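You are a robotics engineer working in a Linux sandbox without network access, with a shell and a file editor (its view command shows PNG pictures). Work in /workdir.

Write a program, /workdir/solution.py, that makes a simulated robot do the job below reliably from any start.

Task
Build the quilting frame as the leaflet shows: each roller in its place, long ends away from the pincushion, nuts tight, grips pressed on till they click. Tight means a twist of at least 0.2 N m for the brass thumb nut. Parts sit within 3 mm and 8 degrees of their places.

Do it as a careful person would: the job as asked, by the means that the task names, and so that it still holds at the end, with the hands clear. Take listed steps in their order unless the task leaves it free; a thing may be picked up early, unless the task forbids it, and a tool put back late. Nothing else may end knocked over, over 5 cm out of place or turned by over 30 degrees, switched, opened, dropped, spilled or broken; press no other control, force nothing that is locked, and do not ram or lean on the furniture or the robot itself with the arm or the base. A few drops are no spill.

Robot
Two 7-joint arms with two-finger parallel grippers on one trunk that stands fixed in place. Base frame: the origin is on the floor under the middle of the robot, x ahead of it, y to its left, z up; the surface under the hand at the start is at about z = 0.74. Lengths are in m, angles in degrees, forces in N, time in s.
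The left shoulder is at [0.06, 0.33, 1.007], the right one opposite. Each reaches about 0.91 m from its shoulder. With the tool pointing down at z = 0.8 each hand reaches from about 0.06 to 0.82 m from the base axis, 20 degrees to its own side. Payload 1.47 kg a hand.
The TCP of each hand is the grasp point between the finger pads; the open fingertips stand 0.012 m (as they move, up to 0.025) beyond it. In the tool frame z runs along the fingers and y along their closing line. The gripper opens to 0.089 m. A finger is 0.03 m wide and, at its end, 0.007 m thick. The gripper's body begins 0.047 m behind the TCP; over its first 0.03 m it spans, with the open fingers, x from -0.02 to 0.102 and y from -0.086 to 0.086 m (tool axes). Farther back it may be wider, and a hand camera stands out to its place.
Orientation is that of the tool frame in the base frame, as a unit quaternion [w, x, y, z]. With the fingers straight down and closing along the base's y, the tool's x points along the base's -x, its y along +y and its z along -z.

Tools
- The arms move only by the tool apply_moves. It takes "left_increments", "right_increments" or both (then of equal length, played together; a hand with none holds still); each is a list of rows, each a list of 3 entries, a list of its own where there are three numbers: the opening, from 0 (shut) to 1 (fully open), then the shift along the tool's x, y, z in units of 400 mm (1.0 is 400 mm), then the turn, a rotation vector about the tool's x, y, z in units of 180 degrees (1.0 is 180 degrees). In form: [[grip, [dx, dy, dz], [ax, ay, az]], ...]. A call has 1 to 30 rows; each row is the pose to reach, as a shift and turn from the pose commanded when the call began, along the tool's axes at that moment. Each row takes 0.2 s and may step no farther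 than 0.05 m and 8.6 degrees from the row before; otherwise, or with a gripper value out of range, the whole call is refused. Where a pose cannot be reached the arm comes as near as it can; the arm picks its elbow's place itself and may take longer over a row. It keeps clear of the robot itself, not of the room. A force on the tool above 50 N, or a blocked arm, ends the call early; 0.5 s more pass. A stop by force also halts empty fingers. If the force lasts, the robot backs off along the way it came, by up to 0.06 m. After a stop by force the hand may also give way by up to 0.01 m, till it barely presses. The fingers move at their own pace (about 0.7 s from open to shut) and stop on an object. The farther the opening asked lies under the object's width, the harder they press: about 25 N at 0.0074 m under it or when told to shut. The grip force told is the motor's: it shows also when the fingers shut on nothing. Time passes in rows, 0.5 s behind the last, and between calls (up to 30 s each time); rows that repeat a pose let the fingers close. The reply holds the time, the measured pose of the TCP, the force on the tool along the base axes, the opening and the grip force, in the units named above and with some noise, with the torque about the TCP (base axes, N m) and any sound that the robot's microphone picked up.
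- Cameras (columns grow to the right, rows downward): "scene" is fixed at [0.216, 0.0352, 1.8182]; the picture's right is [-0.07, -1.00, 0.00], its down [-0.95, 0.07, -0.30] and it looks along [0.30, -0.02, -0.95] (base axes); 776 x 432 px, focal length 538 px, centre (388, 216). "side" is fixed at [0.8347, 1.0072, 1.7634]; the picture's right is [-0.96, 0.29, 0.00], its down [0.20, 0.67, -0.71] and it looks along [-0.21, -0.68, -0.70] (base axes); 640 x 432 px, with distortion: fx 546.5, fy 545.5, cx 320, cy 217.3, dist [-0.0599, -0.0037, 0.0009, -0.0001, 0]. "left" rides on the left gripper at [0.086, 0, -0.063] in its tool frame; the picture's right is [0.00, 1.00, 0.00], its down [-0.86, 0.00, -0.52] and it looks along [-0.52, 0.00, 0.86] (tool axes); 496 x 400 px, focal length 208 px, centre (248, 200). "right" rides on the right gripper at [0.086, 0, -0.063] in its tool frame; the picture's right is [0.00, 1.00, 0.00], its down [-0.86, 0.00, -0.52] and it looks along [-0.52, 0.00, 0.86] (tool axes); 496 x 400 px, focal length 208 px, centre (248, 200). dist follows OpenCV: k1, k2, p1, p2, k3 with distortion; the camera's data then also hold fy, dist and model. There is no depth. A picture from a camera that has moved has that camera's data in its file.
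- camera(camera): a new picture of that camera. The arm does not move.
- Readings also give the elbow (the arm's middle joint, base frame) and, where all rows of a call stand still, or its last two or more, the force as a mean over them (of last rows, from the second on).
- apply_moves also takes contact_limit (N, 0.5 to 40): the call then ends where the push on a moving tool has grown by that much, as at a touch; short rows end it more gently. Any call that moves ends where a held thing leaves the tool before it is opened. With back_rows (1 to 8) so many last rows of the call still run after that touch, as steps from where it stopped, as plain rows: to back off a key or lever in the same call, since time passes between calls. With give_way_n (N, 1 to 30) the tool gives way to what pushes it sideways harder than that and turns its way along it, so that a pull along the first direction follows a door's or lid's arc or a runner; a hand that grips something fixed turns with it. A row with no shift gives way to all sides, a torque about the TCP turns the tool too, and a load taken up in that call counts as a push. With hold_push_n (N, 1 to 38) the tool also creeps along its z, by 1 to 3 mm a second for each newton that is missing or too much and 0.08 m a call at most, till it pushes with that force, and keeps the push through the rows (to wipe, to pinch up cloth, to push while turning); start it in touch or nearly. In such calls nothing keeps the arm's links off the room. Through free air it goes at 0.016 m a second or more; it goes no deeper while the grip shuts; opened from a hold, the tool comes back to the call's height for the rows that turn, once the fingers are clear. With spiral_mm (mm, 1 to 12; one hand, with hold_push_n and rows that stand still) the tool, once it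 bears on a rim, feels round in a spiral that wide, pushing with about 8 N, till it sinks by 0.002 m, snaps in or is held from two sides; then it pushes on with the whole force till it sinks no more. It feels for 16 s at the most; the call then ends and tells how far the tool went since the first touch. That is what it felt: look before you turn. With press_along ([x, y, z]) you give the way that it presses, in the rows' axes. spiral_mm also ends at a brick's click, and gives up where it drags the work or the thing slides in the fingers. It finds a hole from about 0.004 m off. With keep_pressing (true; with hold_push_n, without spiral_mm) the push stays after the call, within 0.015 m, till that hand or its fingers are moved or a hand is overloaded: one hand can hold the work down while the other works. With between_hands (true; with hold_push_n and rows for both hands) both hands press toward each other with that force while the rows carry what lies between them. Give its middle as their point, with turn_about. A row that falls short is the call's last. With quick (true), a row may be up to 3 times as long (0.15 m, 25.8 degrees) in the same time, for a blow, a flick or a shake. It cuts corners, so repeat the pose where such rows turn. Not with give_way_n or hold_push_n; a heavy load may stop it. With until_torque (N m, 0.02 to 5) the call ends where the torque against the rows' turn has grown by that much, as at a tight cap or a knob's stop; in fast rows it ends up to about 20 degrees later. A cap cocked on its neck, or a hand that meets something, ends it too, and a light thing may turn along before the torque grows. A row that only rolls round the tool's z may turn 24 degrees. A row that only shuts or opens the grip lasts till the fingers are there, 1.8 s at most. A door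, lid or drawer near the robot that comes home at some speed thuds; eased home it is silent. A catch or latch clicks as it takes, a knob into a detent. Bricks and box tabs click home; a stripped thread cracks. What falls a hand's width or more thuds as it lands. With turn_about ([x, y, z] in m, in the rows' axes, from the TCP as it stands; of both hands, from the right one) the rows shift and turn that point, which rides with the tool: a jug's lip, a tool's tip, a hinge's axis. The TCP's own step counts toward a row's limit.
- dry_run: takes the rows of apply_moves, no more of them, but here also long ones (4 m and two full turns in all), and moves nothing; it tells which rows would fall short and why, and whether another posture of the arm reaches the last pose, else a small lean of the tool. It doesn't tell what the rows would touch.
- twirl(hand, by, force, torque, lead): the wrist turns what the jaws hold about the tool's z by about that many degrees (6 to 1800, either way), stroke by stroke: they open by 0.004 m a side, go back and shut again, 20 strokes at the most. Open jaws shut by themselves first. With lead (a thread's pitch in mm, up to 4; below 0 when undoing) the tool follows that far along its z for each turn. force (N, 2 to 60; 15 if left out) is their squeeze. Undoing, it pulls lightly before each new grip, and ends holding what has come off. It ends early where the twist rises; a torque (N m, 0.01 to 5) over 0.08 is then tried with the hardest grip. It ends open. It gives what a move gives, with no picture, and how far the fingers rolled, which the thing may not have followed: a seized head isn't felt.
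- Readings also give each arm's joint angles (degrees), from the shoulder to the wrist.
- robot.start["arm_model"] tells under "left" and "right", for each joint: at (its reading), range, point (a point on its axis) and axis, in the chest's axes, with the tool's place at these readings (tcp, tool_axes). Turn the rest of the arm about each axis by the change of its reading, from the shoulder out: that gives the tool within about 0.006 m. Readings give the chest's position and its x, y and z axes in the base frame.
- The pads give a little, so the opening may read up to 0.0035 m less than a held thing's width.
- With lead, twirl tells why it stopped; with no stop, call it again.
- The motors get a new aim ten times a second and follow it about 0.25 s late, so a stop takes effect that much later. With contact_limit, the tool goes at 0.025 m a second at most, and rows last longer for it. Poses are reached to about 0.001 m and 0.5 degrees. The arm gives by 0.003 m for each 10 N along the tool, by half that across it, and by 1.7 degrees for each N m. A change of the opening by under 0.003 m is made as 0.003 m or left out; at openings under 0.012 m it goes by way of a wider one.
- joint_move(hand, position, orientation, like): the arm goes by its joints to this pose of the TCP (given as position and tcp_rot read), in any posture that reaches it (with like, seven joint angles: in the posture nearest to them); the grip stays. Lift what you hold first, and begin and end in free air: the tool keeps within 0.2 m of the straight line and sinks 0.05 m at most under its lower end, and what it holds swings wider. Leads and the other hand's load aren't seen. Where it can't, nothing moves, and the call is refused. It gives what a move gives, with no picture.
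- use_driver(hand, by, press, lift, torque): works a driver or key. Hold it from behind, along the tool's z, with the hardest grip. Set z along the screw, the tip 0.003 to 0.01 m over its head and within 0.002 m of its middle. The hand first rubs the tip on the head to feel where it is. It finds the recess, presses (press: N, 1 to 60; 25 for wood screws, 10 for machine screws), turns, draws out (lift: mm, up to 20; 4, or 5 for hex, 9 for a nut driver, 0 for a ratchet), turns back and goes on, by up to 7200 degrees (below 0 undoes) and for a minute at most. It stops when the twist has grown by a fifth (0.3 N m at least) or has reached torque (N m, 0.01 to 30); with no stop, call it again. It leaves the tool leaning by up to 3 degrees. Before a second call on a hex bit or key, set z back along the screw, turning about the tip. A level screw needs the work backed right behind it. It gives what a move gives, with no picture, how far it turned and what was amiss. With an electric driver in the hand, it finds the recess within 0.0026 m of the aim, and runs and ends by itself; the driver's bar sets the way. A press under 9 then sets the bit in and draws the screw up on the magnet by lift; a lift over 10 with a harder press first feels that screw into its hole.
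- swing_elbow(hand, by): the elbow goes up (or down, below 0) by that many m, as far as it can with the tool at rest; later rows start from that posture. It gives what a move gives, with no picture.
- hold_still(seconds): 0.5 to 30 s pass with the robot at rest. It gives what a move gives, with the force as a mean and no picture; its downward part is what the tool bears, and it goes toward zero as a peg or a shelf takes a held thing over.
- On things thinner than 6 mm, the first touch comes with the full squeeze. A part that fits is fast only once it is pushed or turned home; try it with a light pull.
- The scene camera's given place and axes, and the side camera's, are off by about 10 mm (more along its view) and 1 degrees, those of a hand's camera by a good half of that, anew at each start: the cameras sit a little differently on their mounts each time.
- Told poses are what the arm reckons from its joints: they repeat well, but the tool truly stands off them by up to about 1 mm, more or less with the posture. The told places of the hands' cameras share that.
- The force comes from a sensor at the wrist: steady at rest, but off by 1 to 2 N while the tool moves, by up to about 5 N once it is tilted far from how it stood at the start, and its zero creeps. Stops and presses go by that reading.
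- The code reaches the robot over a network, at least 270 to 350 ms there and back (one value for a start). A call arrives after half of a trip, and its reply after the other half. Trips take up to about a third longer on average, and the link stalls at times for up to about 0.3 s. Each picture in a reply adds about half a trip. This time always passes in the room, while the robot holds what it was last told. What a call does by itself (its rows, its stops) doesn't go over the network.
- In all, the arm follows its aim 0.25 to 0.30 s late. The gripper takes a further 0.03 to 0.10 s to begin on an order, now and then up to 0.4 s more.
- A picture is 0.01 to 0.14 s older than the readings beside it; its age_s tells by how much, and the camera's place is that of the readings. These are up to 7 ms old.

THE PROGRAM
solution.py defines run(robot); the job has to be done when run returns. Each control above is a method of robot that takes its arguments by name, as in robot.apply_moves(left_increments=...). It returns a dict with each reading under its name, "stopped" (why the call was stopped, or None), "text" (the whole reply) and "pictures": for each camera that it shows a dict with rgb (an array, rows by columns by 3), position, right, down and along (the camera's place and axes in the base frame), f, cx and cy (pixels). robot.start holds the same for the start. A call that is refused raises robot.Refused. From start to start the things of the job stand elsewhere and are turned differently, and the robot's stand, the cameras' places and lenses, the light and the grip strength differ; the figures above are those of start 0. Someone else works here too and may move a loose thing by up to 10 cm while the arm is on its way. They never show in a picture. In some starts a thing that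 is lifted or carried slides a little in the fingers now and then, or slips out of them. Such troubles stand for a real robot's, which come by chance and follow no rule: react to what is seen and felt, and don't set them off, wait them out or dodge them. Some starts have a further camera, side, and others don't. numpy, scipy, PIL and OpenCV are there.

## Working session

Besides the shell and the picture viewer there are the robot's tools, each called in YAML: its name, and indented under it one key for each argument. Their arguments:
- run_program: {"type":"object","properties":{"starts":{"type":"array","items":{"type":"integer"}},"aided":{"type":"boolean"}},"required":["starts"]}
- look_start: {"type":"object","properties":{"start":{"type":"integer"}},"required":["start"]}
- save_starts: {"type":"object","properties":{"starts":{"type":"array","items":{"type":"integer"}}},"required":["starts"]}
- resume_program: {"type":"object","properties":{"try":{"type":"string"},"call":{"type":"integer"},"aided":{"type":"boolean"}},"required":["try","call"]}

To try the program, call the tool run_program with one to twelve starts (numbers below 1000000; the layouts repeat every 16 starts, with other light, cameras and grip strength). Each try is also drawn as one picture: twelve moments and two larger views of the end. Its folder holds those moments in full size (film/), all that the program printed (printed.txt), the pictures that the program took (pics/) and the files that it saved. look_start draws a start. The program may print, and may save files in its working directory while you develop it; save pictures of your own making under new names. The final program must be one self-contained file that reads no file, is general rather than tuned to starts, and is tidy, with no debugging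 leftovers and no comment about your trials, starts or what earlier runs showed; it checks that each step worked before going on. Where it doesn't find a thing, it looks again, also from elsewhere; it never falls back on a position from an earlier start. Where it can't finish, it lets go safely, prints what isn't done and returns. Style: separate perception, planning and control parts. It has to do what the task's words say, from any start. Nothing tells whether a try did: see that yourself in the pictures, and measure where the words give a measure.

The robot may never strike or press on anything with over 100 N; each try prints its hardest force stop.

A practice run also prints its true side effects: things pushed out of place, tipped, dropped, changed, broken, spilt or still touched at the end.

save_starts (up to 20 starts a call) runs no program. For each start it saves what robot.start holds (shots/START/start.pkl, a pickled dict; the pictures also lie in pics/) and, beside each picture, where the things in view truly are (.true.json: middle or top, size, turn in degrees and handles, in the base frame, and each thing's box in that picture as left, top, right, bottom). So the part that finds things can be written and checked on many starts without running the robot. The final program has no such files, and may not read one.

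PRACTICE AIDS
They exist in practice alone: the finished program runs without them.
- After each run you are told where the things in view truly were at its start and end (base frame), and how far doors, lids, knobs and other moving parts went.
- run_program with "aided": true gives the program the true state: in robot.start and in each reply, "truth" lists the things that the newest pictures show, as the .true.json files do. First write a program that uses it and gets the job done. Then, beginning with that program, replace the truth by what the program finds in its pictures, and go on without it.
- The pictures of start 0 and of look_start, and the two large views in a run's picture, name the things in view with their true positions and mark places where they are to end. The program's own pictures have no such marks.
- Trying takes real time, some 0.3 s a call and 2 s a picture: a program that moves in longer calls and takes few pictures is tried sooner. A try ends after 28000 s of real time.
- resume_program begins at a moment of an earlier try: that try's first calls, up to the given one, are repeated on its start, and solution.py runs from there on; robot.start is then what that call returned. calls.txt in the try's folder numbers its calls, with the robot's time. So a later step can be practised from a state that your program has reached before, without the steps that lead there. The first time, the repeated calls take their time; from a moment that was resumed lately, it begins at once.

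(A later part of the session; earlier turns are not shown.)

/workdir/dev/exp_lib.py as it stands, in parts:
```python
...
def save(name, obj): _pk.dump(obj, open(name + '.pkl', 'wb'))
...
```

run_program:
  starts: [241,242,243,244,245,246,247,248,249,250,251,252]
  aided: false

```text
start 241: the program ran to its end; ended at 1703 s after 812 calls; force stops 0; side effects: none; picture: runs/036_start241/film.png
truly, at the start (base frame, m): quilting frame base middle [0.557, 0.088, 0.807], turned -90.0 degrees; round leg middle [0.316, 0.132, 0.76], turned -156.0 degrees; round leg middle [0.428, 0.182, 0.766], turned 125.0 degrees; round leg middle [0.37, 0.053, 0.766], turned -86.0 degrees; round leg middle [0.417, 0.053, 0.766], turned -90.0 degrees; notched cheek middle [0.547, -0.147, 0.763], turned -90.0 degrees; top bar middle [0.547, -0.253, 0.752], turned -90.0 degrees; notched cheek middle [0.547, -0.2, 0.763], turned -90.0 degrees; top bar middle [0.558, -0.358, 0.75], turned -104.0 degrees; cloth roller middle [0.517, 0.379, 0.767], turned 90.0 degrees; cloth roller middle [0.517, 0.319, 0.767], turned 90.0 degrees; cloth roller middle [0.517, 0.439, 0.767], turned 90.0 degrees; pincushion middle [0.42, -0.079, 0.765], turned -85.0 degrees; brass thumb nut middle [0.314, 0.227, 0.747], turned -130.0 degrees; brass thumb nut middle [0.395, 0.234, 0.753], turned -145.0 degrees; brass thumb nut middle [0.324, 0.054, 0.748], turned -69.0 degrees
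truly, at the end (base frame, m): quilting frame base middle [0.561, 0.102, 0.807], turned -88.0 degrees; round leg middle [0.481, 0.18, 0.786], turned -169.0 degrees; round leg middle [0.637, 0.184, 0.786], turned 65.0 degrees; round leg middle [0.487, -0.04, 0.786], turned -63.0 degrees; round leg middle [0.643, -0.036, 0.786], turned -83.0 degrees; notched cheek middle [0.559, 0.182, 0.823], turned -88.0 degrees; top bar middle [0.559, 0.182, 0.846], turned -88.0 degrees; notched cheek middle [0.565, -0.038, 0.823], turned -88.0 degrees; top bar middle [0.565, -0.039, 0.846], turned -88.0 degrees; cloth roller middle [0.516, 0.063, 0.833], turned 2.0 degrees; cloth roller middle [0.562, 0.064, 0.833], turned 2.0 degrees; cloth roller middle [0.608, 0.066, 0.833], turned 2.0 degrees; pincushion middle [0.558, 0.232, 0.785], turned 126.0 degrees; brass thumb nut middle [0.637, 0.184, 0.859], turned 129.0 degrees; brass thumb nut middle [0.481, 0.18, 0.859], turned 143.0 degrees; brass thumb nut middle [0.487, -0.04, 0.859], turned -15.0 degrees
Setback: the nut slipped out of the right hand.
Setback: a nut lies otherwise than it seemed.
The frame is built.

start 242: the program ran to its end; ended at 1594 s after 790 calls; force stops 0; side effects: none; picture: runs/036_start242/film.png
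truly, at the start (base frame, m): quilting frame base middle [0.557, 0.088, 0.807], turned -90.0 degrees; round leg middle [0.431, 0.204, 0.766], turned -137.0 degrees; round leg middle [0.318, 0.08, 0.76], turned -101.0 degrees; round leg middle [0.406, -0.13, 0.766], turned -43.0 degrees; round leg middle [0.426, 0.099, 0.766], turned -175.0 degrees; notched cheek middle [0.547, -0.147, 0.763], turned -90.0 degrees; top bar middle [0.654, -0.242, 0.752], turned 95.0 degrees; notched cheek middle [0.547, -0.2, 0.763], turned -90.0 degrees; top bar middle [0.547, -0.306, 0.752], turned -90.0 degrees; cloth roller middle [0.517, 0.379, 0.767], turned 90.0 degrees; cloth roller middle [0.517, 0.319, 0.767], turned 90.0 degrees; cloth roller middle [0.517, 0.439, 0.767], turned 90.0 degrees; pincushion middle [0.414, -0.047, 0.765], turned -90.0 degrees; brass thumb nut middle [0.315, 0.287, 0.747], turned 0.0 degrees; brass thumb nut middle [0.356, 0.215, 0.753], turned -155.0 degrees; brass thumb nut middle [0.317, 0.131, 0.747], turned 4.0 degrees
truly, at the end (base frame, m): quilting frame base middle [0.56, 0.099, 0.807], turned -89.0 degrees; round leg middle [0.481, 0.177, 0.786], turned -161.0 degrees; round leg middle [0.483, -0.043, 0.786], turned -84.0 degrees; round leg middle [0.64, -0.04, 0.786], turned 19.0 degrees; round leg middle [0.637, 0.179, 0.786], turned 159.0 degrees; notched cheek middle [0.559, 0.178, 0.823], turned -89.0 degrees; top bar middle [0.558, 0.179, 0.846], turned -89.0 degrees; notched cheek middle [0.562, -0.042, 0.823], turned -89.0 degrees; top bar middle [0.562, -0.042, 0.846], turned -89.0 degrees; cloth roller middle [0.515, 0.06, 0.833], turned 0.0 degrees; cloth roller middle [0.561, 0.06, 0.833], turned 0.0 degrees; cloth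 roller middle [0.607, 0.061, 0.833], turned 1.0 degrees; pincushion middle [0.558, 0.229, 0.785], turned 149.0 degrees; brass thumb nut middle [0.481, 0.177, 0.859], turned -114.0 degrees; brass thumb nut middle [0.637, 0.18, 0.859], turned 169.0 degrees; brass thumb nut middle [0.484, -0.043, 0.859], turned -97.0 degrees
Setback: the leg slipped out of the left hand.
Setback: the leg slipped out of the right hand.
Setback: a leg is not where it was.
Setback: the right arm has no clear way.
The frame is built.

start 243: the program ran to its end; ended at 1841 s after 831 calls; force stops 0; side effects: none; picture: runs/036_start243/film.png
truly, at the start (base frame, m): quilting frame base middle [0.657, 0.088, 0.807], turned -90.0 degrees; round leg middle [0.517, 0.233, 0.766], turned -90.0 degrees; round leg middle [0.517, 0.173, 0.766], turned -90.0 degrees; round leg middle [0.517, 0.113, 0.766], turned -90.0 degrees; round leg middle [0.517, 0.053, 0.766], turned -90.0 degrees; notched cheek middle [0.647, -0.147, 0.763], turned -90.0 degrees; top bar middle [0.647, -0.253, 0.752], turned -90.0 degrees; notched cheek middle [0.523, -0.176, 0.763], turned -177.0 degrees; top bar middle [0.602, -0.351, 0.751], turned 116.0 degrees; cloth roller middle [0.617, 0.379, 0.767], turned 90.0 degrees; cloth roller middle [0.617, 0.319, 0.767], turned 90.0 degrees; cloth roller middle [0.617, 0.439, 0.767], turned 90.0 degrees; pincushion middle [0.518, -0.002, 0.765], turned -150.0 degrees; brass thumb nut middle [0.425, 0.355, 0.751], turned 153.0 degrees; brass thumb nut middle [0.418, 0.23, 0.747], turned -66.0 degrees; brass thumb nut middle [0.445, 0.014, 0.753], turned 54.0 degrees
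truly, at the end (base frame, m): quilting frame base middle [0.66, 0.104, 0.807], turned -88.0 degrees; round leg middle [0.736, 0.187, 0.786], turned -110.0 degrees; round leg middle [0.579, 0.181, 0.786], turned -43.0 degrees; round leg middle [0.743, -0.033, 0.786], turned -123.0 degrees; round leg middle [0.587, -0.039, 0.786], turned -152.0 degrees; notched cheek middle [0.657, 0.183, 0.823], turned -88.0 degrees; top bar middle [0.657, 0.184, 0.846], turned -88.0 degrees; notched cheek middle [0.666, -0.036, 0.823], turned 92.0 degrees; top bar middle [0.666, -0.036, 0.846], turned 92.0 degrees; cloth roller middle [0.615, 0.065, 0.833], turned 2.0 degrees; cloth roller middle [0.661, 0.067, 0.833], turned 3.0 degrees; cloth roller middle [0.707, 0.068, 0.833], turned 2.0 degrees; pincushion middle [0.656, 0.233, 0.785], turned 124.0 degrees; brass thumb nut middle [0.735, 0.186, 0.859], turned 8.0 degrees; brass thumb nut middle [0.743, -0.034, 0.859], turned 106.0 degrees; brass thumb nut middle [0.587, -0.039, 0.859], turned -23.0 degrees
Setback: a nut lies otherwise than it seemed.
The frame is built.

start 244: the program ran to its end; ended at 2010 s after 881 calls; force stops 0; side effects: none; picture: runs/036_start244/film.png
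truly, at the start (base frame, m): quilting frame base middle [0.707, 0.138, 0.807], turned -90.0 degrees; round leg middle [0.495, 0.233, 0.766], turned 70.0 degrees; round leg middle [0.567, 0.223, 0.766], turned -90.0 degrees; round leg middle [0.554, -0.047, 0.766], turned -103.0 degrees; round leg middle [0.563, 0.074, 0.766], turned -94.0 degrees; notched cheek middle [0.697, -0.097, 0.763], turned -90.0 degrees; top bar middle [0.697, -0.203, 0.752], turned -90.0 degrees; notched cheek middle [0.697, -0.15, 0.763], turned -90.0 degrees; top bar middle [0.626, -0.295, 0.752], turned -53.0 degrees; cloth roller middle [0.667, 0.429, 0.767], turned 90.0 degrees; cloth roller middle [0.667, 0.369, 0.767], turned 90.0 degrees; cloth roller middle [0.667, 0.489, 0.767], turned 90.0 degrees; pincushion middle [0.564, 0.003, 0.765], turned -90.0 degrees; brass thumb nut middle [0.473, 0.283, 0.748], turned 84.0 degrees; brass thumb nut middle [0.529, 0.285, 0.753], turned 172.0 degrees; brass thumb nut middle [0.472, 0.363, 0.75], turned 81.0 degrees
truly, at the end (base frame, m): quilting frame base middle [0.709, 0.153, 0.807], turned -89.0 degrees; round leg middle [0.631, 0.233, 0.786], turned 81.0 degrees; round leg middle [0.786, 0.234, 0.786], turned -158.0 degrees; round leg middle [0.789, 0.015, 0.786], turned -165.0 degrees; round leg middle [0.633, 0.013, 0.786], turned -115.0 degrees; notched cheek middle [0.708, 0.233, 0.823], turned -90.0 degrees; top bar middle [0.711, 0.013, 0.846], turned -89.0 degrees; notched cheek middle [0.711, 0.013, 0.823], turned -89.0 degrees; top bar middle [0.709, 0.234, 0.846], turned -89.0 degrees; cloth roller middle [0.663, 0.115, 0.833], turned 1.0 degrees; cloth roller middle [0.71, 0.117, 0.833], turned 1.0 degrees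; cloth roller middle [0.755, 0.116, 0.833], turned 1.0 degrees; pincushion middle [0.708, 0.284, 0.785], turned 147.0 degrees; brass thumb nut middle [0.789, 0.014, 0.859], turned -40.0 degrees; brass thumb nut middle [0.63, 0.233, 0.859], turned -155.0 degrees; brass thumb nut middle [0.633, 0.013, 0.859], turned 156.0 degrees
Setback: a grip is not where it was.
Setback: a grip is not where it was.
The frame is built.

start 245: the program ran to its end; ended at 1558 s after 740 calls; force stops 0; side effects: none; picture: runs/036_start245/film.png
truly, at the start (base frame, m): quilting frame base middle [0.557, 0.088, 0.807], turned -90.0 degrees; round leg middle [0.313, 0.175, 0.76], turned 16.0 degrees; round leg middle [0.315, -0.094, 0.76], turned 163.0 degrees; round leg middle [0.428, 0.082, 0.766], turned -145.0 degrees; round leg middle [0.367, -0.033, 0.766], turned 28.0 degrees; notched cheek middle [0.503, -0.11, 0.763], turned 85.0 degrees; top bar middle [0.547, -0.253, 0.752], turned -90.0 degrees; notched cheek middle [0.507, -0.186, 0.763], turned -107.0 degrees; top bar middle [0.547, -0.306, 0.752], turned -90.0 degrees; cloth roller middle [0.517, 0.379, 0.767], turned 90.0 degrees; cloth roller middle [0.517, 0.319, 0.767], turned 90.0 degrees; cloth roller middle [0.517, 0.439, 0.767], turned 90.0 degrees; pincushion middle [0.414, -0.047, 0.765], turned -90.0 degrees; brass thumb nut middle [0.316, 0.276, 0.753], turned -89.0 degrees; brass thumb nut middle [0.377, 0.218, 0.753], turned 165.0 degrees; brass thumb nut middle [0.314, 0.115, 0.747], turned 68.0 degrees
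truly, at the end (base frame, m): quilting frame base middle [0.561, 0.1, 0.807], turned -88.0 degrees; round leg middle [0.636, 0.182, 0.786], turned -21.0 degrees; round leg middle [0.644, -0.037, 0.786], turned -166.0 degrees; round leg middle [0.48, 0.177, 0.786], turned -91.0 degrees; round leg middle [0.487, -0.042, 0.786], turned 33.0 degrees; notched cheek middle [0.559, 0.18, 0.823], turned -88.0 degrees; top bar middle [0.559, 0.18, 0.846], turned -89.0 degrees; notched cheek middle [0.566, -0.039, 0.823], turned -88.0 degrees; top bar middle [0.565, -0.039, 0.846], turned -88.0 degrees; cloth roller middle [0.517, 0.062, 0.833], turned 2.0 degrees; cloth roller middle [0.562, 0.063, 0.833], turned 2.0 degrees; cloth roller middle [0.609, 0.065, 0.833], turned 2.0 degrees; pincushion middle [0.557, 0.231, 0.785], turned 33.0 degrees; brass thumb nut middle [0.637, 0.183, 0.859], turned 173.0 degrees; brass thumb nut middle [0.481, 0.178, 0.859], turned 128.0 degrees; brass thumb nut middle [0.644, -0.037, 0.859], turned -89.0 degrees
The frame is built.

start 246: the program ran to its end; ended at 1725 s after 802 calls; force stops 0; side effects: none; picture: runs/036_start246/film.png
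truly, at the start (base frame, m): quilting frame base middle [0.557, 0.138, 0.807], turned -90.0 degrees; round leg middle [0.417, 0.283, 0.766], turned -90.0 degrees; round leg middle [0.419, 0.24, 0.766], turned -154.0 degrees; round leg middle [0.404, 0.144, 0.766], turned -47.0 degrees; round leg middle [0.411, 0.094, 0.766], turned 0.0 degrees; notched cheek middle [0.575, -0.097, 0.763], turned 99.0 degrees; top bar middle [0.547, -0.203, 0.752], turned -90.0 degrees; notched cheek middle [0.547, -0.15, 0.763], turned -90.0 degrees; top bar middle [0.472, -0.296, 0.752], turned -131.0 degrees; cloth roller middle [0.517, 0.429, 0.767], turned 90.0 degrees; cloth roller middle [0.517, 0.369, 0.767], turned 90.0 degrees; cloth roller middle [0.517, 0.489, 0.767], turned 90.0 degrees; pincushion middle [0.407, -0.033, 0.765], turned -15.0 degrees; brass thumb nut middle [0.341, 0.327, 0.753], turned -46.0 degrees; brass thumb nut middle [0.362, 0.193, 0.753], turned 147.0 degrees; brass thumb nut middle [0.34, 0.398, 0.753], turned 56.0 degrees
truly, at the end (base frame, m): quilting frame base middle [0.56, 0.149, 0.807], turned -88.0 degrees; round leg middle [0.48, 0.226, 0.786], turned 155.0 degrees; round leg middle [0.636, 0.232, 0.786], turned -158.0 degrees; round leg middle [0.487, 0.006, 0.786], turned -88.0 degrees; round leg middle [0.642, 0.011, 0.786], turned 34.0 degrees; notched cheek middle [0.557, 0.229, 0.823], turned -88.0 degrees; top bar middle [0.558, 0.228, 0.846], turned -89.0 degrees; notched cheek middle [0.563, 0.009, 0.823], turned -88.0 degrees; top bar middle [0.564, 0.008, 0.846], turned -89.0 degrees; cloth roller middle [0.514, 0.109, 0.833], turned 2.0 degrees; cloth roller middle [0.561, 0.111, 0.833], turned 2.0 degrees; cloth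 roller middle [0.607, 0.112, 0.833], turned 2.0 degrees; pincushion middle [0.557, 0.28, 0.785], turned -166.0 degrees; brass thumb nut middle [0.636, 0.231, 0.859], turned 162.0 degrees; brass thumb nut middle [0.642, 0.011, 0.859], turned 106.0 degrees; brass thumb nut middle [0.48, 0.227, 0.859], turned -88.0 degrees
Setback: the pincushion slipped out of the left hand.
The frame is built.

start 247: the program ran to its end; ended at 1782 s after 815 calls; force stops 0; side effects: none; picture: runs/036_start247/film.png
truly, at the start (base frame, m): quilting frame base middle [0.607, 0.138, 0.807], turned -90.0 degrees; round leg middle [0.362, 0.063, 0.75], turned -90.0 degrees; round leg middle [0.37, 0.243, 0.76], turned 90.0 degrees; round leg middle [0.417, 0.164, 0.766], turned -46.0 degrees; round leg middle [0.511, -0.055, 0.766], turned 65.0 degrees; notched cheek middle [0.597, -0.097, 0.763], turned -90.0 degrees; top bar middle [0.449, -0.203, 0.752], turned -91.0 degrees; notched cheek middle [0.597, -0.15, 0.763], turned -90.0 degrees; top bar middle [0.597, -0.256, 0.752], turned -90.0 degrees; cloth roller middle [0.567, 0.429, 0.767], turned 90.0 degrees; cloth roller middle [0.567, 0.369, 0.767], turned 90.0 degrees; cloth roller middle [0.567, 0.489, 0.767], turned 90.0 degrees; pincushion middle [0.582, -0.2, 0.765], turned -97.0 degrees; brass thumb nut middle [0.386, 0.332, 0.753], turned -74.0 degrees; brass thumb nut middle [0.373, 0.175, 0.748], turned 168.0 degrees; brass thumb nut middle [0.478, 0.213, 0.753], turned 58.0 degrees
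truly, at the end (base frame, m): quilting frame base middle [0.609, 0.152, 0.807], turned -88.0 degrees; round leg middle [0.536, 0.009, 0.786], turned -114.0 degrees; round leg middle [0.529, 0.228, 0.786], turned -15.0 degrees; round leg middle [0.685, 0.235, 0.786], turned -70.0 degrees; round leg middle [0.692, 0.014, 0.786], turned -47.0 degrees; notched cheek middle [0.606, 0.231, 0.823], turned -88.0 degrees; top bar middle [0.606, 0.232, 0.846], turned 92.0 degrees; notched cheek middle [0.613, 0.012, 0.823], turned -88.0 degrees; top bar middle [0.614, 0.012, 0.846], turned -88.0 degrees; cloth roller middle [0.564, 0.113, 0.833], turned 2.0 degrees; cloth roller middle [0.61, 0.114, 0.833], turned 2.0 degrees; cloth roller middle [0.656, 0.116, 0.833], turned 2.0 degrees; pincushion middle [0.604, 0.282, 0.785], turned -123.0 degrees; brass thumb nut middle [0.536, 0.009, 0.859], turned 82.0 degrees; brass thumb nut middle [0.529, 0.229, 0.859], turned -83.0 degrees; brass thumb nut middle [0.685, 0.234, 0.859], turned -43.0 degrees
The frame is built.

start 248: the program ran to its end; ended at 1753 s after 848 calls; force stops 0; side effects: none; picture: runs/036_start248/film.png
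truly, at the start (base frame, m): quilting frame base middle [0.557, 0.038, 0.807], turned -90.0 degrees; round leg middle [0.311, 0.247, 0.75], turned 95.0 degrees; round leg middle [0.417, 0.123, 0.766], turned -90.0 degrees; round leg middle [0.404, 0.048, 0.766], turned 106.0 degrees; round leg middle [0.42, -0.212, 0.766], turned 26.0 degrees; notched cheek middle [0.547, -0.197, 0.763], turned -90.0 degrees; top bar middle [0.616, -0.307, 0.752], turned 91.0 degrees; notched cheek middle [0.547, -0.25, 0.763], turned -90.0 degrees; top bar middle [0.547, -0.356, 0.752], turned -90.0 degrees; cloth roller middle [0.517, 0.329, 0.767], turned 90.0 degrees; cloth roller middle [0.517, 0.269, 0.767], turned 90.0 degrees; cloth roller middle [0.517, 0.389, 0.767], turned 90.0 degrees; pincushion middle [0.482, -0.302, 0.765], turned 24.0 degrees; brass thumb nut middle [0.351, 0.1, 0.753], turned 153.0 degrees; brass thumb nut middle [0.318, 0.16, 0.747], turned 110.0 degrees; brass thumb nut middle [0.428, 0.184, 0.753], turned 174.0 degrees
truly, at the end (base frame, m): quilting frame base middle [0.56, 0.052, 0.807], turned -89.0 degrees; round leg middle [0.48, 0.13, 0.786], turned 162.0 degrees; round leg middle [0.637, 0.134, 0.786], turned -124.0 degrees; round leg middle [0.642, -0.085, 0.786], turned 121.0 degrees; round leg middle [0.486, -0.089, 0.786], turned 95.0 degrees; notched cheek middle [0.558, 0.132, 0.823], turned -89.0 degrees; top bar middle [0.559, 0.133, 0.846], turned 91.0 degrees; notched cheek middle [0.564, -0.087, 0.823], turned -89.0 degrees; top bar middle [0.563, -0.087, 0.846], turned -89.0 degrees; cloth roller middle [0.515, 0.014, 0.833], turned 1.0 degrees; cloth roller middle [0.561, 0.015, 0.833], turned 1.0 degrees; cloth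 roller middle [0.607, 0.016, 0.833], turned 2.0 degrees; pincushion middle [0.557, 0.183, 0.785], turned -154.0 degrees; brass thumb nut middle [0.486, -0.09, 0.859], turned -6.0 degrees; brass thumb nut middle [0.48, 0.13, 0.859], turned -3.0 degrees; brass thumb nut middle [0.636, 0.134, 0.859], turned 79.0 degrees
The frame is built.

start 249: the program ran to its end; ended at 856 s after 429 calls; force stops 0; side effects: none; picture: runs/036_start249/film.png
truly, at the start (base frame, m): quilting frame base middle [0.657, 0.088, 0.807], turned -90.0 degrees; round leg middle [0.443, 0.184, 0.766], turned 105.0 degrees; round leg middle [0.511, 0.143, 0.766], turned -70.0 degrees; round leg middle [0.576, -0.187, 0.766], turned 39.0 degrees; round leg middle [0.515, 0.038, 0.766], turned -102.0 degrees; notched cheek middle [0.647, -0.147, 0.763], turned -90.0 degrees; top bar middle [0.647, -0.253, 0.752], turned -90.0 degrees; notched cheek middle [0.509, -0.186, 0.763], turned 175.0 degrees; top bar middle [0.604, -0.33, 0.752], turned 74.0 degrees; cloth roller middle [0.617, 0.379, 0.767], turned 90.0 degrees; cloth roller middle [0.617, 0.319, 0.767], turned 90.0 degrees; cloth roller middle [0.617, 0.439, 0.767], turned 90.0 degrees; pincushion middle [0.504, -0.012, 0.765], turned 17.0 degrees; brass thumb nut middle [0.424, 0.296, 0.748], turned 16.0 degrees; brass thumb nut middle [0.417, -0.06, 0.747], turned -1.0 degrees; brass thumb nut middle [0.462, 0.113, 0.753], turned 90.0 degrees
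truly, at the end (base frame, m): quilting frame base middle [0.657, 0.088, 0.807], turned -90.0 degrees; round leg middle [0.579, 0.168, 0.786], turned 129.0 degrees; round leg middle [0.735, 0.168, 0.786], turned 151.0 degrees; round leg middle [0.735, -0.052, 0.786], turned 86.0 degrees; round leg middle [0.579, -0.052, 0.786], turned -154.0 degrees; notched cheek middle [0.657, 0.168, 0.823], turned -90.0 degrees; top bar middle [0.658, 0.168, 0.849], turned -90.0 degrees; notched cheek middle [0.657, -0.053, 0.823], turned 90.0 degrees; top bar middle [0.657, -0.053, 0.846], turned 90.0 degrees; cloth roller middle [0.611, 0.05, 0.833], turned 0.0 degrees; cloth roller middle [0.658, 0.052, 0.833], turned 0.0 degrees; cloth roller middle [0.704, 0.05, 0.833], turned 0.0 degrees; pincushion middle [0.463, -0.048, 0.765], turned 16.0 degrees; brass thumb nut middle [0.579, 0.168, 0.865], turned -45.0 degrees; brass thumb nut middle [0.768, -0.026, 0.752], turned 37.0 degrees; brass thumb nut middle [0.735, 0.168, 0.865], turned 180.0 degrees
Setback: the nut is not on its seat.
Setback: no nut can be taken.
Setback: no nut can be taken.
Setback: no nut can be taken.
Setback: no nut can be taken.
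Setback: no nut can be taken.
Not done: a nut is not on, a grip is not on, a grip is not on, a grip is not on, a pincushion is not on, a nut is not tight, a nut is not tight, a nut is not tight, a nut is not tight.

start 250: the program ran to its end; ended at 1834 s after 898 calls; force stops 0; side effects: none; picture: runs/036_start250/film.png
truly, at the start (base frame, m): quilting frame base middle [0.607, 0.138, 0.807], turned -90.0 degrees; round leg middle [0.366, 0.25, 0.76], turned -137.0 degrees; round leg middle [0.467, 0.223, 0.766], turned -90.0 degrees; round leg middle [0.483, 0.145, 0.766], turned 15.0 degrees; round leg middle [0.44, 0.069, 0.766], turned 5.0 degrees; notched cheek middle [0.597, -0.097, 0.763], turned -90.0 degrees; top bar middle [0.597, -0.203, 0.752], turned -90.0 degrees; notched cheek middle [0.597, -0.15, 0.763], turned -90.0 degrees; top bar middle [0.573, -0.262, 0.752], turned 95.0 degrees; cloth roller middle [0.567, 0.429, 0.767], turned 90.0 degrees; cloth roller middle [0.567, 0.369, 0.767], turned 90.0 degrees; cloth roller middle [0.567, 0.489, 0.767], turned 90.0 degrees; pincushion middle [0.464, 0.003, 0.765], turned -90.0 degrees; brass thumb nut middle [0.371, 0.119, 0.748], turned 14.0 degrees; brass thumb nut middle [0.385, 0.343, 0.753], turned 172.0 degrees; brass thumb nut middle [0.374, 0.179, 0.751], turned -113.0 degrees
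truly, at the end (base frame, m): quilting frame base middle [0.61, 0.152, 0.807], turned -88.0 degrees; round leg middle [0.53, 0.23, 0.786], turned -122.0 degrees; round leg middle [0.686, 0.234, 0.786], turned -94.0 degrees; round leg middle [0.537, 0.01, 0.786], turned 35.0 degrees; round leg middle [0.693, 0.014, 0.786], turned 20.0 degrees; notched cheek middle [0.608, 0.232, 0.823], turned -88.0 degrees; top bar middle [0.608, 0.232, 0.846], turned -88.0 degrees; notched cheek middle [0.614, 0.012, 0.823], turned -88.0 degrees; top bar middle [0.614, 0.012, 0.846], turned 91.0 degrees; cloth roller middle [0.565, 0.113, 0.833], turned 1.0 degrees; cloth roller middle [0.611, 0.114, 0.833], turned 2.0 degrees; cloth roller middle [0.657, 0.115, 0.833], turned 2.0 degrees; pincushion middle [0.606, 0.283, 0.785], turned 147.0 degrees; brass thumb nut middle [0.53, 0.23, 0.859], turned -88.0 degrees; brass thumb nut middle [0.686, 0.235, 0.859], turned 100.0 degrees; brass thumb nut middle [0.537, 0.01, 0.859], turned 55.0 degrees
Setback: the cheek slipped out of the right hand.
Setback: the nut slipped out of the right hand.
The frame is built.

start 251: the program ran to its end; ended at 1702 s after 830 calls; force stops 0; side effects: none; picture: runs/036_start251/film.png
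truly, at the start (base frame, m): quilting frame base middle [0.557, 0.038, 0.807], turned -90.0 degrees; round leg middle [0.338, 0.226, 0.766], turned -45.0 degrees; round leg middle [0.312, 0.101, 0.76], turned -129.0 degrees; round leg middle [0.417, 0.063, 0.766], turned -90.0 degrees; round leg middle [0.407, -0.089, 0.766], turned 108.0 degrees; notched cheek middle [0.574, -0.181, 0.763], turned 99.0 degrees; top bar middle [0.547, -0.303, 0.752], turned -90.0 degrees; notched cheek middle [0.547, -0.25, 0.763], turned -90.0 degrees; top bar middle [0.547, -0.356, 0.752], turned -90.0 degrees; cloth roller middle [0.517, 0.329, 0.767], turned 90.0 degrees; cloth roller middle [0.517, 0.269, 0.767], turned 90.0 degrees; cloth roller middle [0.517, 0.389, 0.767], turned 90.0 degrees; pincushion middle [0.411, -0.239, 0.765], turned -115.0 degrees; brass thumb nut middle [0.379, 0.102, 0.753], turned -77.0 degrees; brass thumb nut middle [0.412, 0.188, 0.753], turned -68.0 degrees; brass thumb nut middle [0.313, -0.152, 0.747], turned 179.0 degrees
truly, at the end (base frame, m): quilting frame base middle [0.558, 0.05, 0.807], turned -90.0 degrees; round leg middle [0.48, 0.13, 0.786], turned -83.0 degrees; round leg middle [0.635, 0.131, 0.786], turned -138.0 degrees; round leg middle [0.637, -0.089, 0.786], turned -105.0 degrees; round leg middle [0.481, -0.09, 0.786], turned 99.0 degrees; notched cheek middle [0.558, 0.13, 0.823], turned 90.0 degrees; top bar middle [0.557, 0.131, 0.846], turned -90.0 degrees; notched cheek middle [0.559, -0.089, 0.823], turned 90.0 degrees; top bar middle [0.559, -0.09, 0.846], turned -90.0 degrees; cloth roller middle [0.512, 0.013, 0.833], turned 0.0 degrees; cloth roller middle [0.558, 0.013, 0.833], turned 0.0 degrees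; cloth roller middle [0.604, 0.013, 0.833], turned 0.0 degrees; pincushion middle [0.557, 0.181, 0.785], turned 35.0 degrees; brass thumb nut middle [0.479, 0.13, 0.859], turned -150.0 degrees; brass thumb nut middle [0.635, 0.131, 0.859], turned 141.0 degrees; brass thumb nut middle [0.637, -0.089, 0.859], turned -130.0 degrees
Setback: the cheek slipped out of the right hand.
Setback: the hand did not close on a nut.
The frame is built.

start 252: the program ran to its end; ended at 1661 s after 839 calls; force stops 0; side effects: none; picture: runs/036_start252/film.png
truly, at the start (base frame, m): quilting frame base middle [0.557, 0.138, 0.807], turned -90.0 degrees; round leg middle [0.417, 0.283, 0.766], turned -90.0 degrees; round leg middle [0.348, 0.098, 0.766], turned 92.0 degrees; round leg middle [0.413, 0.063, 0.766], turned -135.0 degrees; round leg middle [0.43, 0.168, 0.766], turned -178.0 degrees; notched cheek middle [0.53, -0.216, 0.763], turned 79.0 degrees; top bar middle [0.506, -0.057, 0.752], turned 88.0 degrees; notched cheek middle [0.609, -0.129, 0.763], turned -81.0 degrees; top bar middle [0.499, -0.289, 0.752], turned 98.0 degrees; cloth roller middle [0.517, 0.429, 0.767], turned 90.0 degrees; cloth roller middle [0.517, 0.369, 0.767], turned 90.0 degrees; cloth roller middle [0.517, 0.489, 0.767], turned 90.0 degrees; pincushion middle [0.414, 0.003, 0.765], turned -90.0 degrees; brass thumb nut middle [0.314, 0.306, 0.747], turned -79.0 degrees; brass thumb nut middle [0.38, 0.279, 0.753], turned 84.0 degrees; brass thumb nut middle [0.323, 0.372, 0.748], turned -143.0 degrees
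truly, at the end (base frame, m): quilting frame base middle [0.563, 0.152, 0.807], turned -88.0 degrees; round leg middle [0.482, 0.229, 0.786], turned -156.0 degrees; round leg middle [0.646, 0.015, 0.786], turned 119.0 degrees; round leg middle [0.49, 0.01, 0.786], turned -168.0 degrees; round leg middle [0.638, 0.234, 0.786], turned 118.0 degrees; notched cheek middle [0.567, 0.011, 0.823], turned 92.0 degrees; top bar middle [0.56, 0.231, 0.846], turned -88.0 degrees; notched cheek middle [0.559, 0.232, 0.823], turned 92.0 degrees; top bar middle [0.568, 0.011, 0.846], turned 92.0 degrees; cloth roller middle [0.517, 0.112, 0.833], turned 2.0 degrees; cloth roller middle [0.563, 0.113, 0.833], turned 2.0 degrees; cloth roller middle [0.609, 0.115, 0.833], turned 2.0 degrees; pincushion middle [0.558, 0.283, 0.785], turned 33.0 degrees; brass thumb nut middle [0.482, 0.229, 0.859], turned -177.0 degrees; brass thumb nut middle [0.49, 0.009, 0.859], turned -39.0 degrees; brass thumb nut middle [0.638, 0.235, 0.859], turned 119.0 degrees
Setback: a leg is not where it was.
The frame is built.
```

View /workdir/runs/036_start249/film.png

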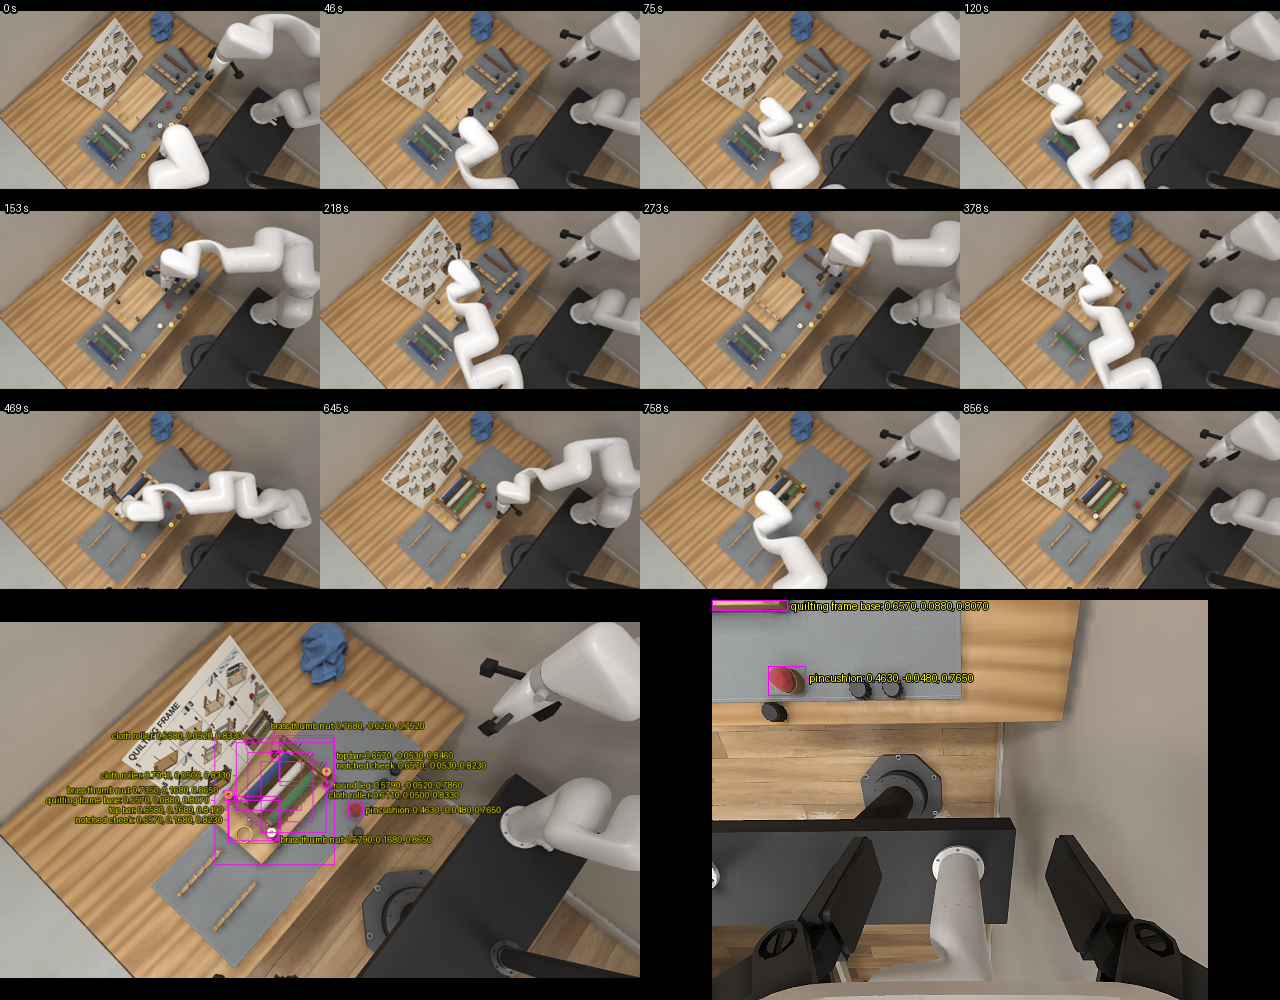

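```bash
cd /workdir; ls runs/036_start249; ls runs/036_start249/pics | wc -l; ls runs/036_start249/pics | tail -80 | grep png | tr '\n' ' '; sed -n 330,430p runs/036_start249/calls.txt | cut -c1-220
```

```text
calls.txt
film
film.png
pics
printed.txt
solution.py
194
286_right.png 292_right.png 301_right.png 303_right.png 311_right.png 318_right.png 323_left.png 325_left.png 333_left.png 340_left.png 346_right.png 348_right.png 355_right.png 365_right.png 369_right.png 371_right.png 379_right.png 387_right.png 390_right.png 392_right.png 396_left.png 399_right.png 403_left.png 405_left.png 412_left.png 420_left.png 422_left.png 429_left.png 437_left.png 442_right.png 445_right.png 448_right.png 451_right.png 455_left.png 459_left.png 463_right.png 466_right.png 470_left.png 474_right.png 478_right.png 330 648.3 s apply_moves
331 651.9 s joint_move
332 654.5 s apply_moves
333 654.9 s camera
334 656.9 s apply_moves
335 658.0 s apply_moves
336 661.1 s apply_moves
337 662.6 s apply_moves
338 663.8 s apply_moves
339 665.7 s apply_moves
340 667.8 s apply_moves
341 668.2 s camera
342 670.4 s apply_moves
343 673.0 s joint_move
344 673.4 s camera
345 677.6 s joint_move
346 678.0 s camera
347 681.3 s joint_move
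348 684.1 s joint_move
349 684.4 s camera
350 687.8 s joint_move
351 690.7 s joint_move
352 691.0 s camera
353 699.4 s apply_moves
354 702.2 s joint_move
355 704.1 s joint_move
356 704.5 s camera
357 707.0 s apply_moves
358 707.4 s camera
359 710.6 s apply_moves
360 713.3 s apply_moves
361 714.8 s apply_moves
362 717.8 s apply_moves
363 720.5 s joint_move
364 720.9 s camera
365 723.6 s apply_moves
366 727.0 s apply_moves
367 728.4 s apply_moves
368 730.5 s apply_moves
369 733.2 s apply_moves
370 735.1 s apply_moves
371 736.8 s joint_move
372 737.1 s camera
373 739.7 s apply_moves
374 740.1 s camera
375 743.0 s apply_moves
376 745.9 s apply_moves
377 747.4 s apply_moves
378 749.9 s apply_moves
379 751.3 s joint_move
380 754.0 s apply_moves
381 754.3 s camera
382 757.8 s apply_moves
383 758.9 s apply_moves
384 761.8 s apply_moves
385 763.0 s apply_moves
386 764.5 s apply_moves
387 766.6 s apply_moves
388 767.0 s camera
389 771.3 s apply_moves
390 773.0 s apply_moves
391 775.4 s joint_move
392 778.1 s joint_move
393 778.5 s camera
394 783.1 s apply_moves
395 785.7 s joint_move
396 786.0 s camera
397 788.2 s apply_moves
398 789.8 s joint_move
399 790.2 s camera
400 793.0 s apply_moves
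401 796.3 s joint_move
402 796.7 s camera
403 803.2 s joint_move
404 806.1 s joint_move
405 806.4 s camera
406 808.8 s apply_moves
407 811.1 s joint_move
408 813.6 s joint_move
409 814.0 s camera
410 816.3 s apply_moves
411 819.3 s joint_move
412 822.0 s joint_move
413 822.4 s camera
414 825.0 s apply_moves
415 827.1 s joint_move
416 827.5 s camera
417 830.0 s apply_moves
418 832.5 s joint_move
419 835.5 s joint_move
420 835.9 s camera
421 838.5 s apply_moves
422 841.4 s joint_move
423 843.9 s joint_move
424 844.2 s camera
425 847.0 s apply_moves
426 849.4 s joint_move
427 849.7 s camera
428 852.3 s apply_moves
429 855.6 s joint_move
```

```bash
cd /workdir; ls runs/036_start249/pics | grep png | tr '\n' ' '; echo; grep -n camera runs/036_start249/calls.txt | awk '{print $1,$2}' | tr '\n' ';' ; cat dev/mont.py | head -30
```

```text
000_left.png 000_right.png 000_scene.png 000_side.png 002_left.png 006_right.png 010_left.png 014_left.png 019_right.png 022_right.png 027_left.png 030_left.png 039_left.png 048_left.png 053_left.png 056_left.png 065_left.png 075_left.png 082_right.png 084_right.png 093_right.png 105_right.png 111_left.png 113_left.png 121_left.png 129_left.png 134_left.png 136_left.png 144_left.png 152_left.png 158_right.png 160_right.png 168_right.png 176_right.png 181_left.png 184_left.png 191_left.png 195_left.png 201_left.png 206_left.png 208_left.png 210_left.png 218_left.png 221_left.png 229_left.png 233_left.png 235_left.png 237_left.png 245_left.png 248_left.png 255_left.png 259_left.png 262_right.png 264_right.png 272_right.png 279_right.png 284_right.png 286_right.png 292_right.png 301_right.png 303_right.png 311_right.png 318_right.png 323_left.png 325_left.png 333_left.png 340_left.png 346_right.png 348_right.png 355_right.png 365_right.png 369_right.png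 371_right.png 379_right.png 387_right.png 390_right.png 392_right.png 396_left.png 399_right.png 403_left.png 405_left.png 412_left.png 420_left.png 422_left.png 429_left.png 437_left.png 442_right.png 445_right.png 448_right.png 451_right.png 455_left.png 459_left.png 463_right.png 466_right.png 470_left.png 474_right.png 478_right.png 
2:2 4.4;5:5 11.3;8:8 16.1;11:11 20.2;15:15 27.1;18:18 31.3;22:22 46.1;24:24 49.9;31:31 64.6;38:38 79.0;42:42 87.1;44:44 90.0;51:51 106.9;59:59 123.5;64:64 135.1;66:66 138.8;73:73 153.0;83:83 172.2;88:88 182.6;90:90 185.6;97:97 199.8;104:104 214.4;108:108 221.4;110:110 224.3;117:117 238.7;124:124 251.9;129:129 261.1;131:131 264.1;138:138 279.0;145:145 292.2;150:150 302.5;152:152 306.0;159:159 320.7;162:162 324.9;168:168 336.4;172:172 341.9;174:174 345.6;176:176 348.4;183:183 363.1;186:186 367.7;193:193 383.2;197:197 389.1;199:199 392.9;201:201 395.6;208:208 409.4;211:211 413.7;217:217 425.2;221:221 431.1;224:224 437.2;226:226 440.1;233:233 455.0;240:240 466.7;244:244 474.2;246:246 477.9;252:252 490.4;260:260 505.1;262:262 508.0;269:269 522.9;276:276 534.7;281:281 545.2;283:283 548.1;290:290 564.1;297:297 575.1;302:302 587.4;304:304 590.3;311:311 608.8;320:320 624.5;324:324 634.6;326:326 637.6;333:333 654.9;341:341 668.2;344:344 673.4;346:346 678.0;349:349 684.4;352:352 691.0;356:356 704.5;358:358 707.4;364:364 720.9;372:372 737.1;374:374 740.1;381:381 754.3;388:388 767.0;393:393 778.5;396:396 786.0;399:399 790.2;402:402 796.7;405:405 806.4;409:409 814.0;413:413 822.4;416:416 827.5;420:420 835.9;424:424 844.2;427:427 849.7;import sys
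from PIL import Image
# usage: mont.py out scale cols rot files...
out,sc,cols,rot=sys.argv[1],float(sys.argv[2]),int(sys.argv[3]),int(sys.argv[4])
ims=[Image.open(f).convert('RGB').rotate(rot,expand=True) for f in sys.argv[5:]]
ims=[i.resize((int(i.width*sc),int(i.height*sc)),Image.BICUBIC) for i in ims]
w=max(i.width for i in ims);h=max(i.height for i in ims)
im=Image.new('RGB',(w*cols,h*((len(ims)+cols-1)//cols)))
for k,i in enumerate(ims): im.paste(i,((k%cols)*w,(k//cols)*h))
im.save(out)
```

```bash
cd /workdir; R=runs/036_start249/pics; python dev/mont.py pics/t.png 1.0 3 180 $R/369_right.png $R/371_right.png $R/379_right.png $R/387_right.png $R/390_right.png $R/392_right.png
```

```text
(no output)
```

View /workdir/pics/t.png

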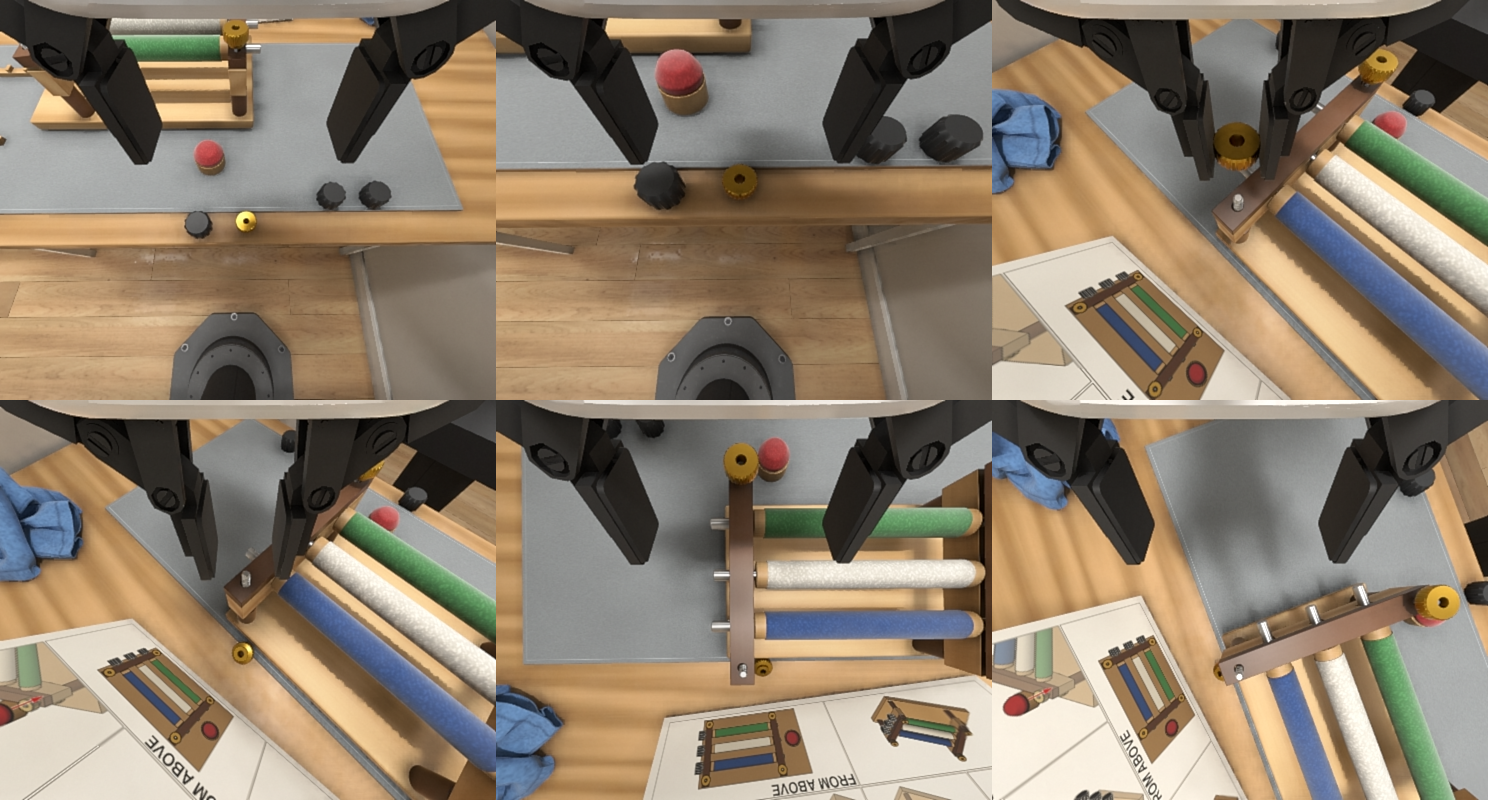

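```bash
cd /workdir; python - <<'E'
from PIL import Image
R='runs/036_start249/pics/'
def crop(n,box,s):
    im=Image.open(R+n).convert('RGB').rotate(180).crop(box); return im.resize((im.width*s,im.height*s),Image.BICUBIC)
ims=[crop('369_right.png',(196,170,296,270),5),crop('371_right.png',(196,130,296,230),5),crop('379_right.png',(196,110,296,220),5),
     crop('355_right.png',(196,110,296,220),5),crop('333_left.png',(196,110,296,220),5),crop('387_right.png',(196,160,296,270),5)]
W=Image.new('RGB',(1500,1100))
for k,i in enumerate(ims): W.paste(i,((k%3)*500,(k//3)*550))
W.save('pics/t.png')
E
```

```text
(no output)
```

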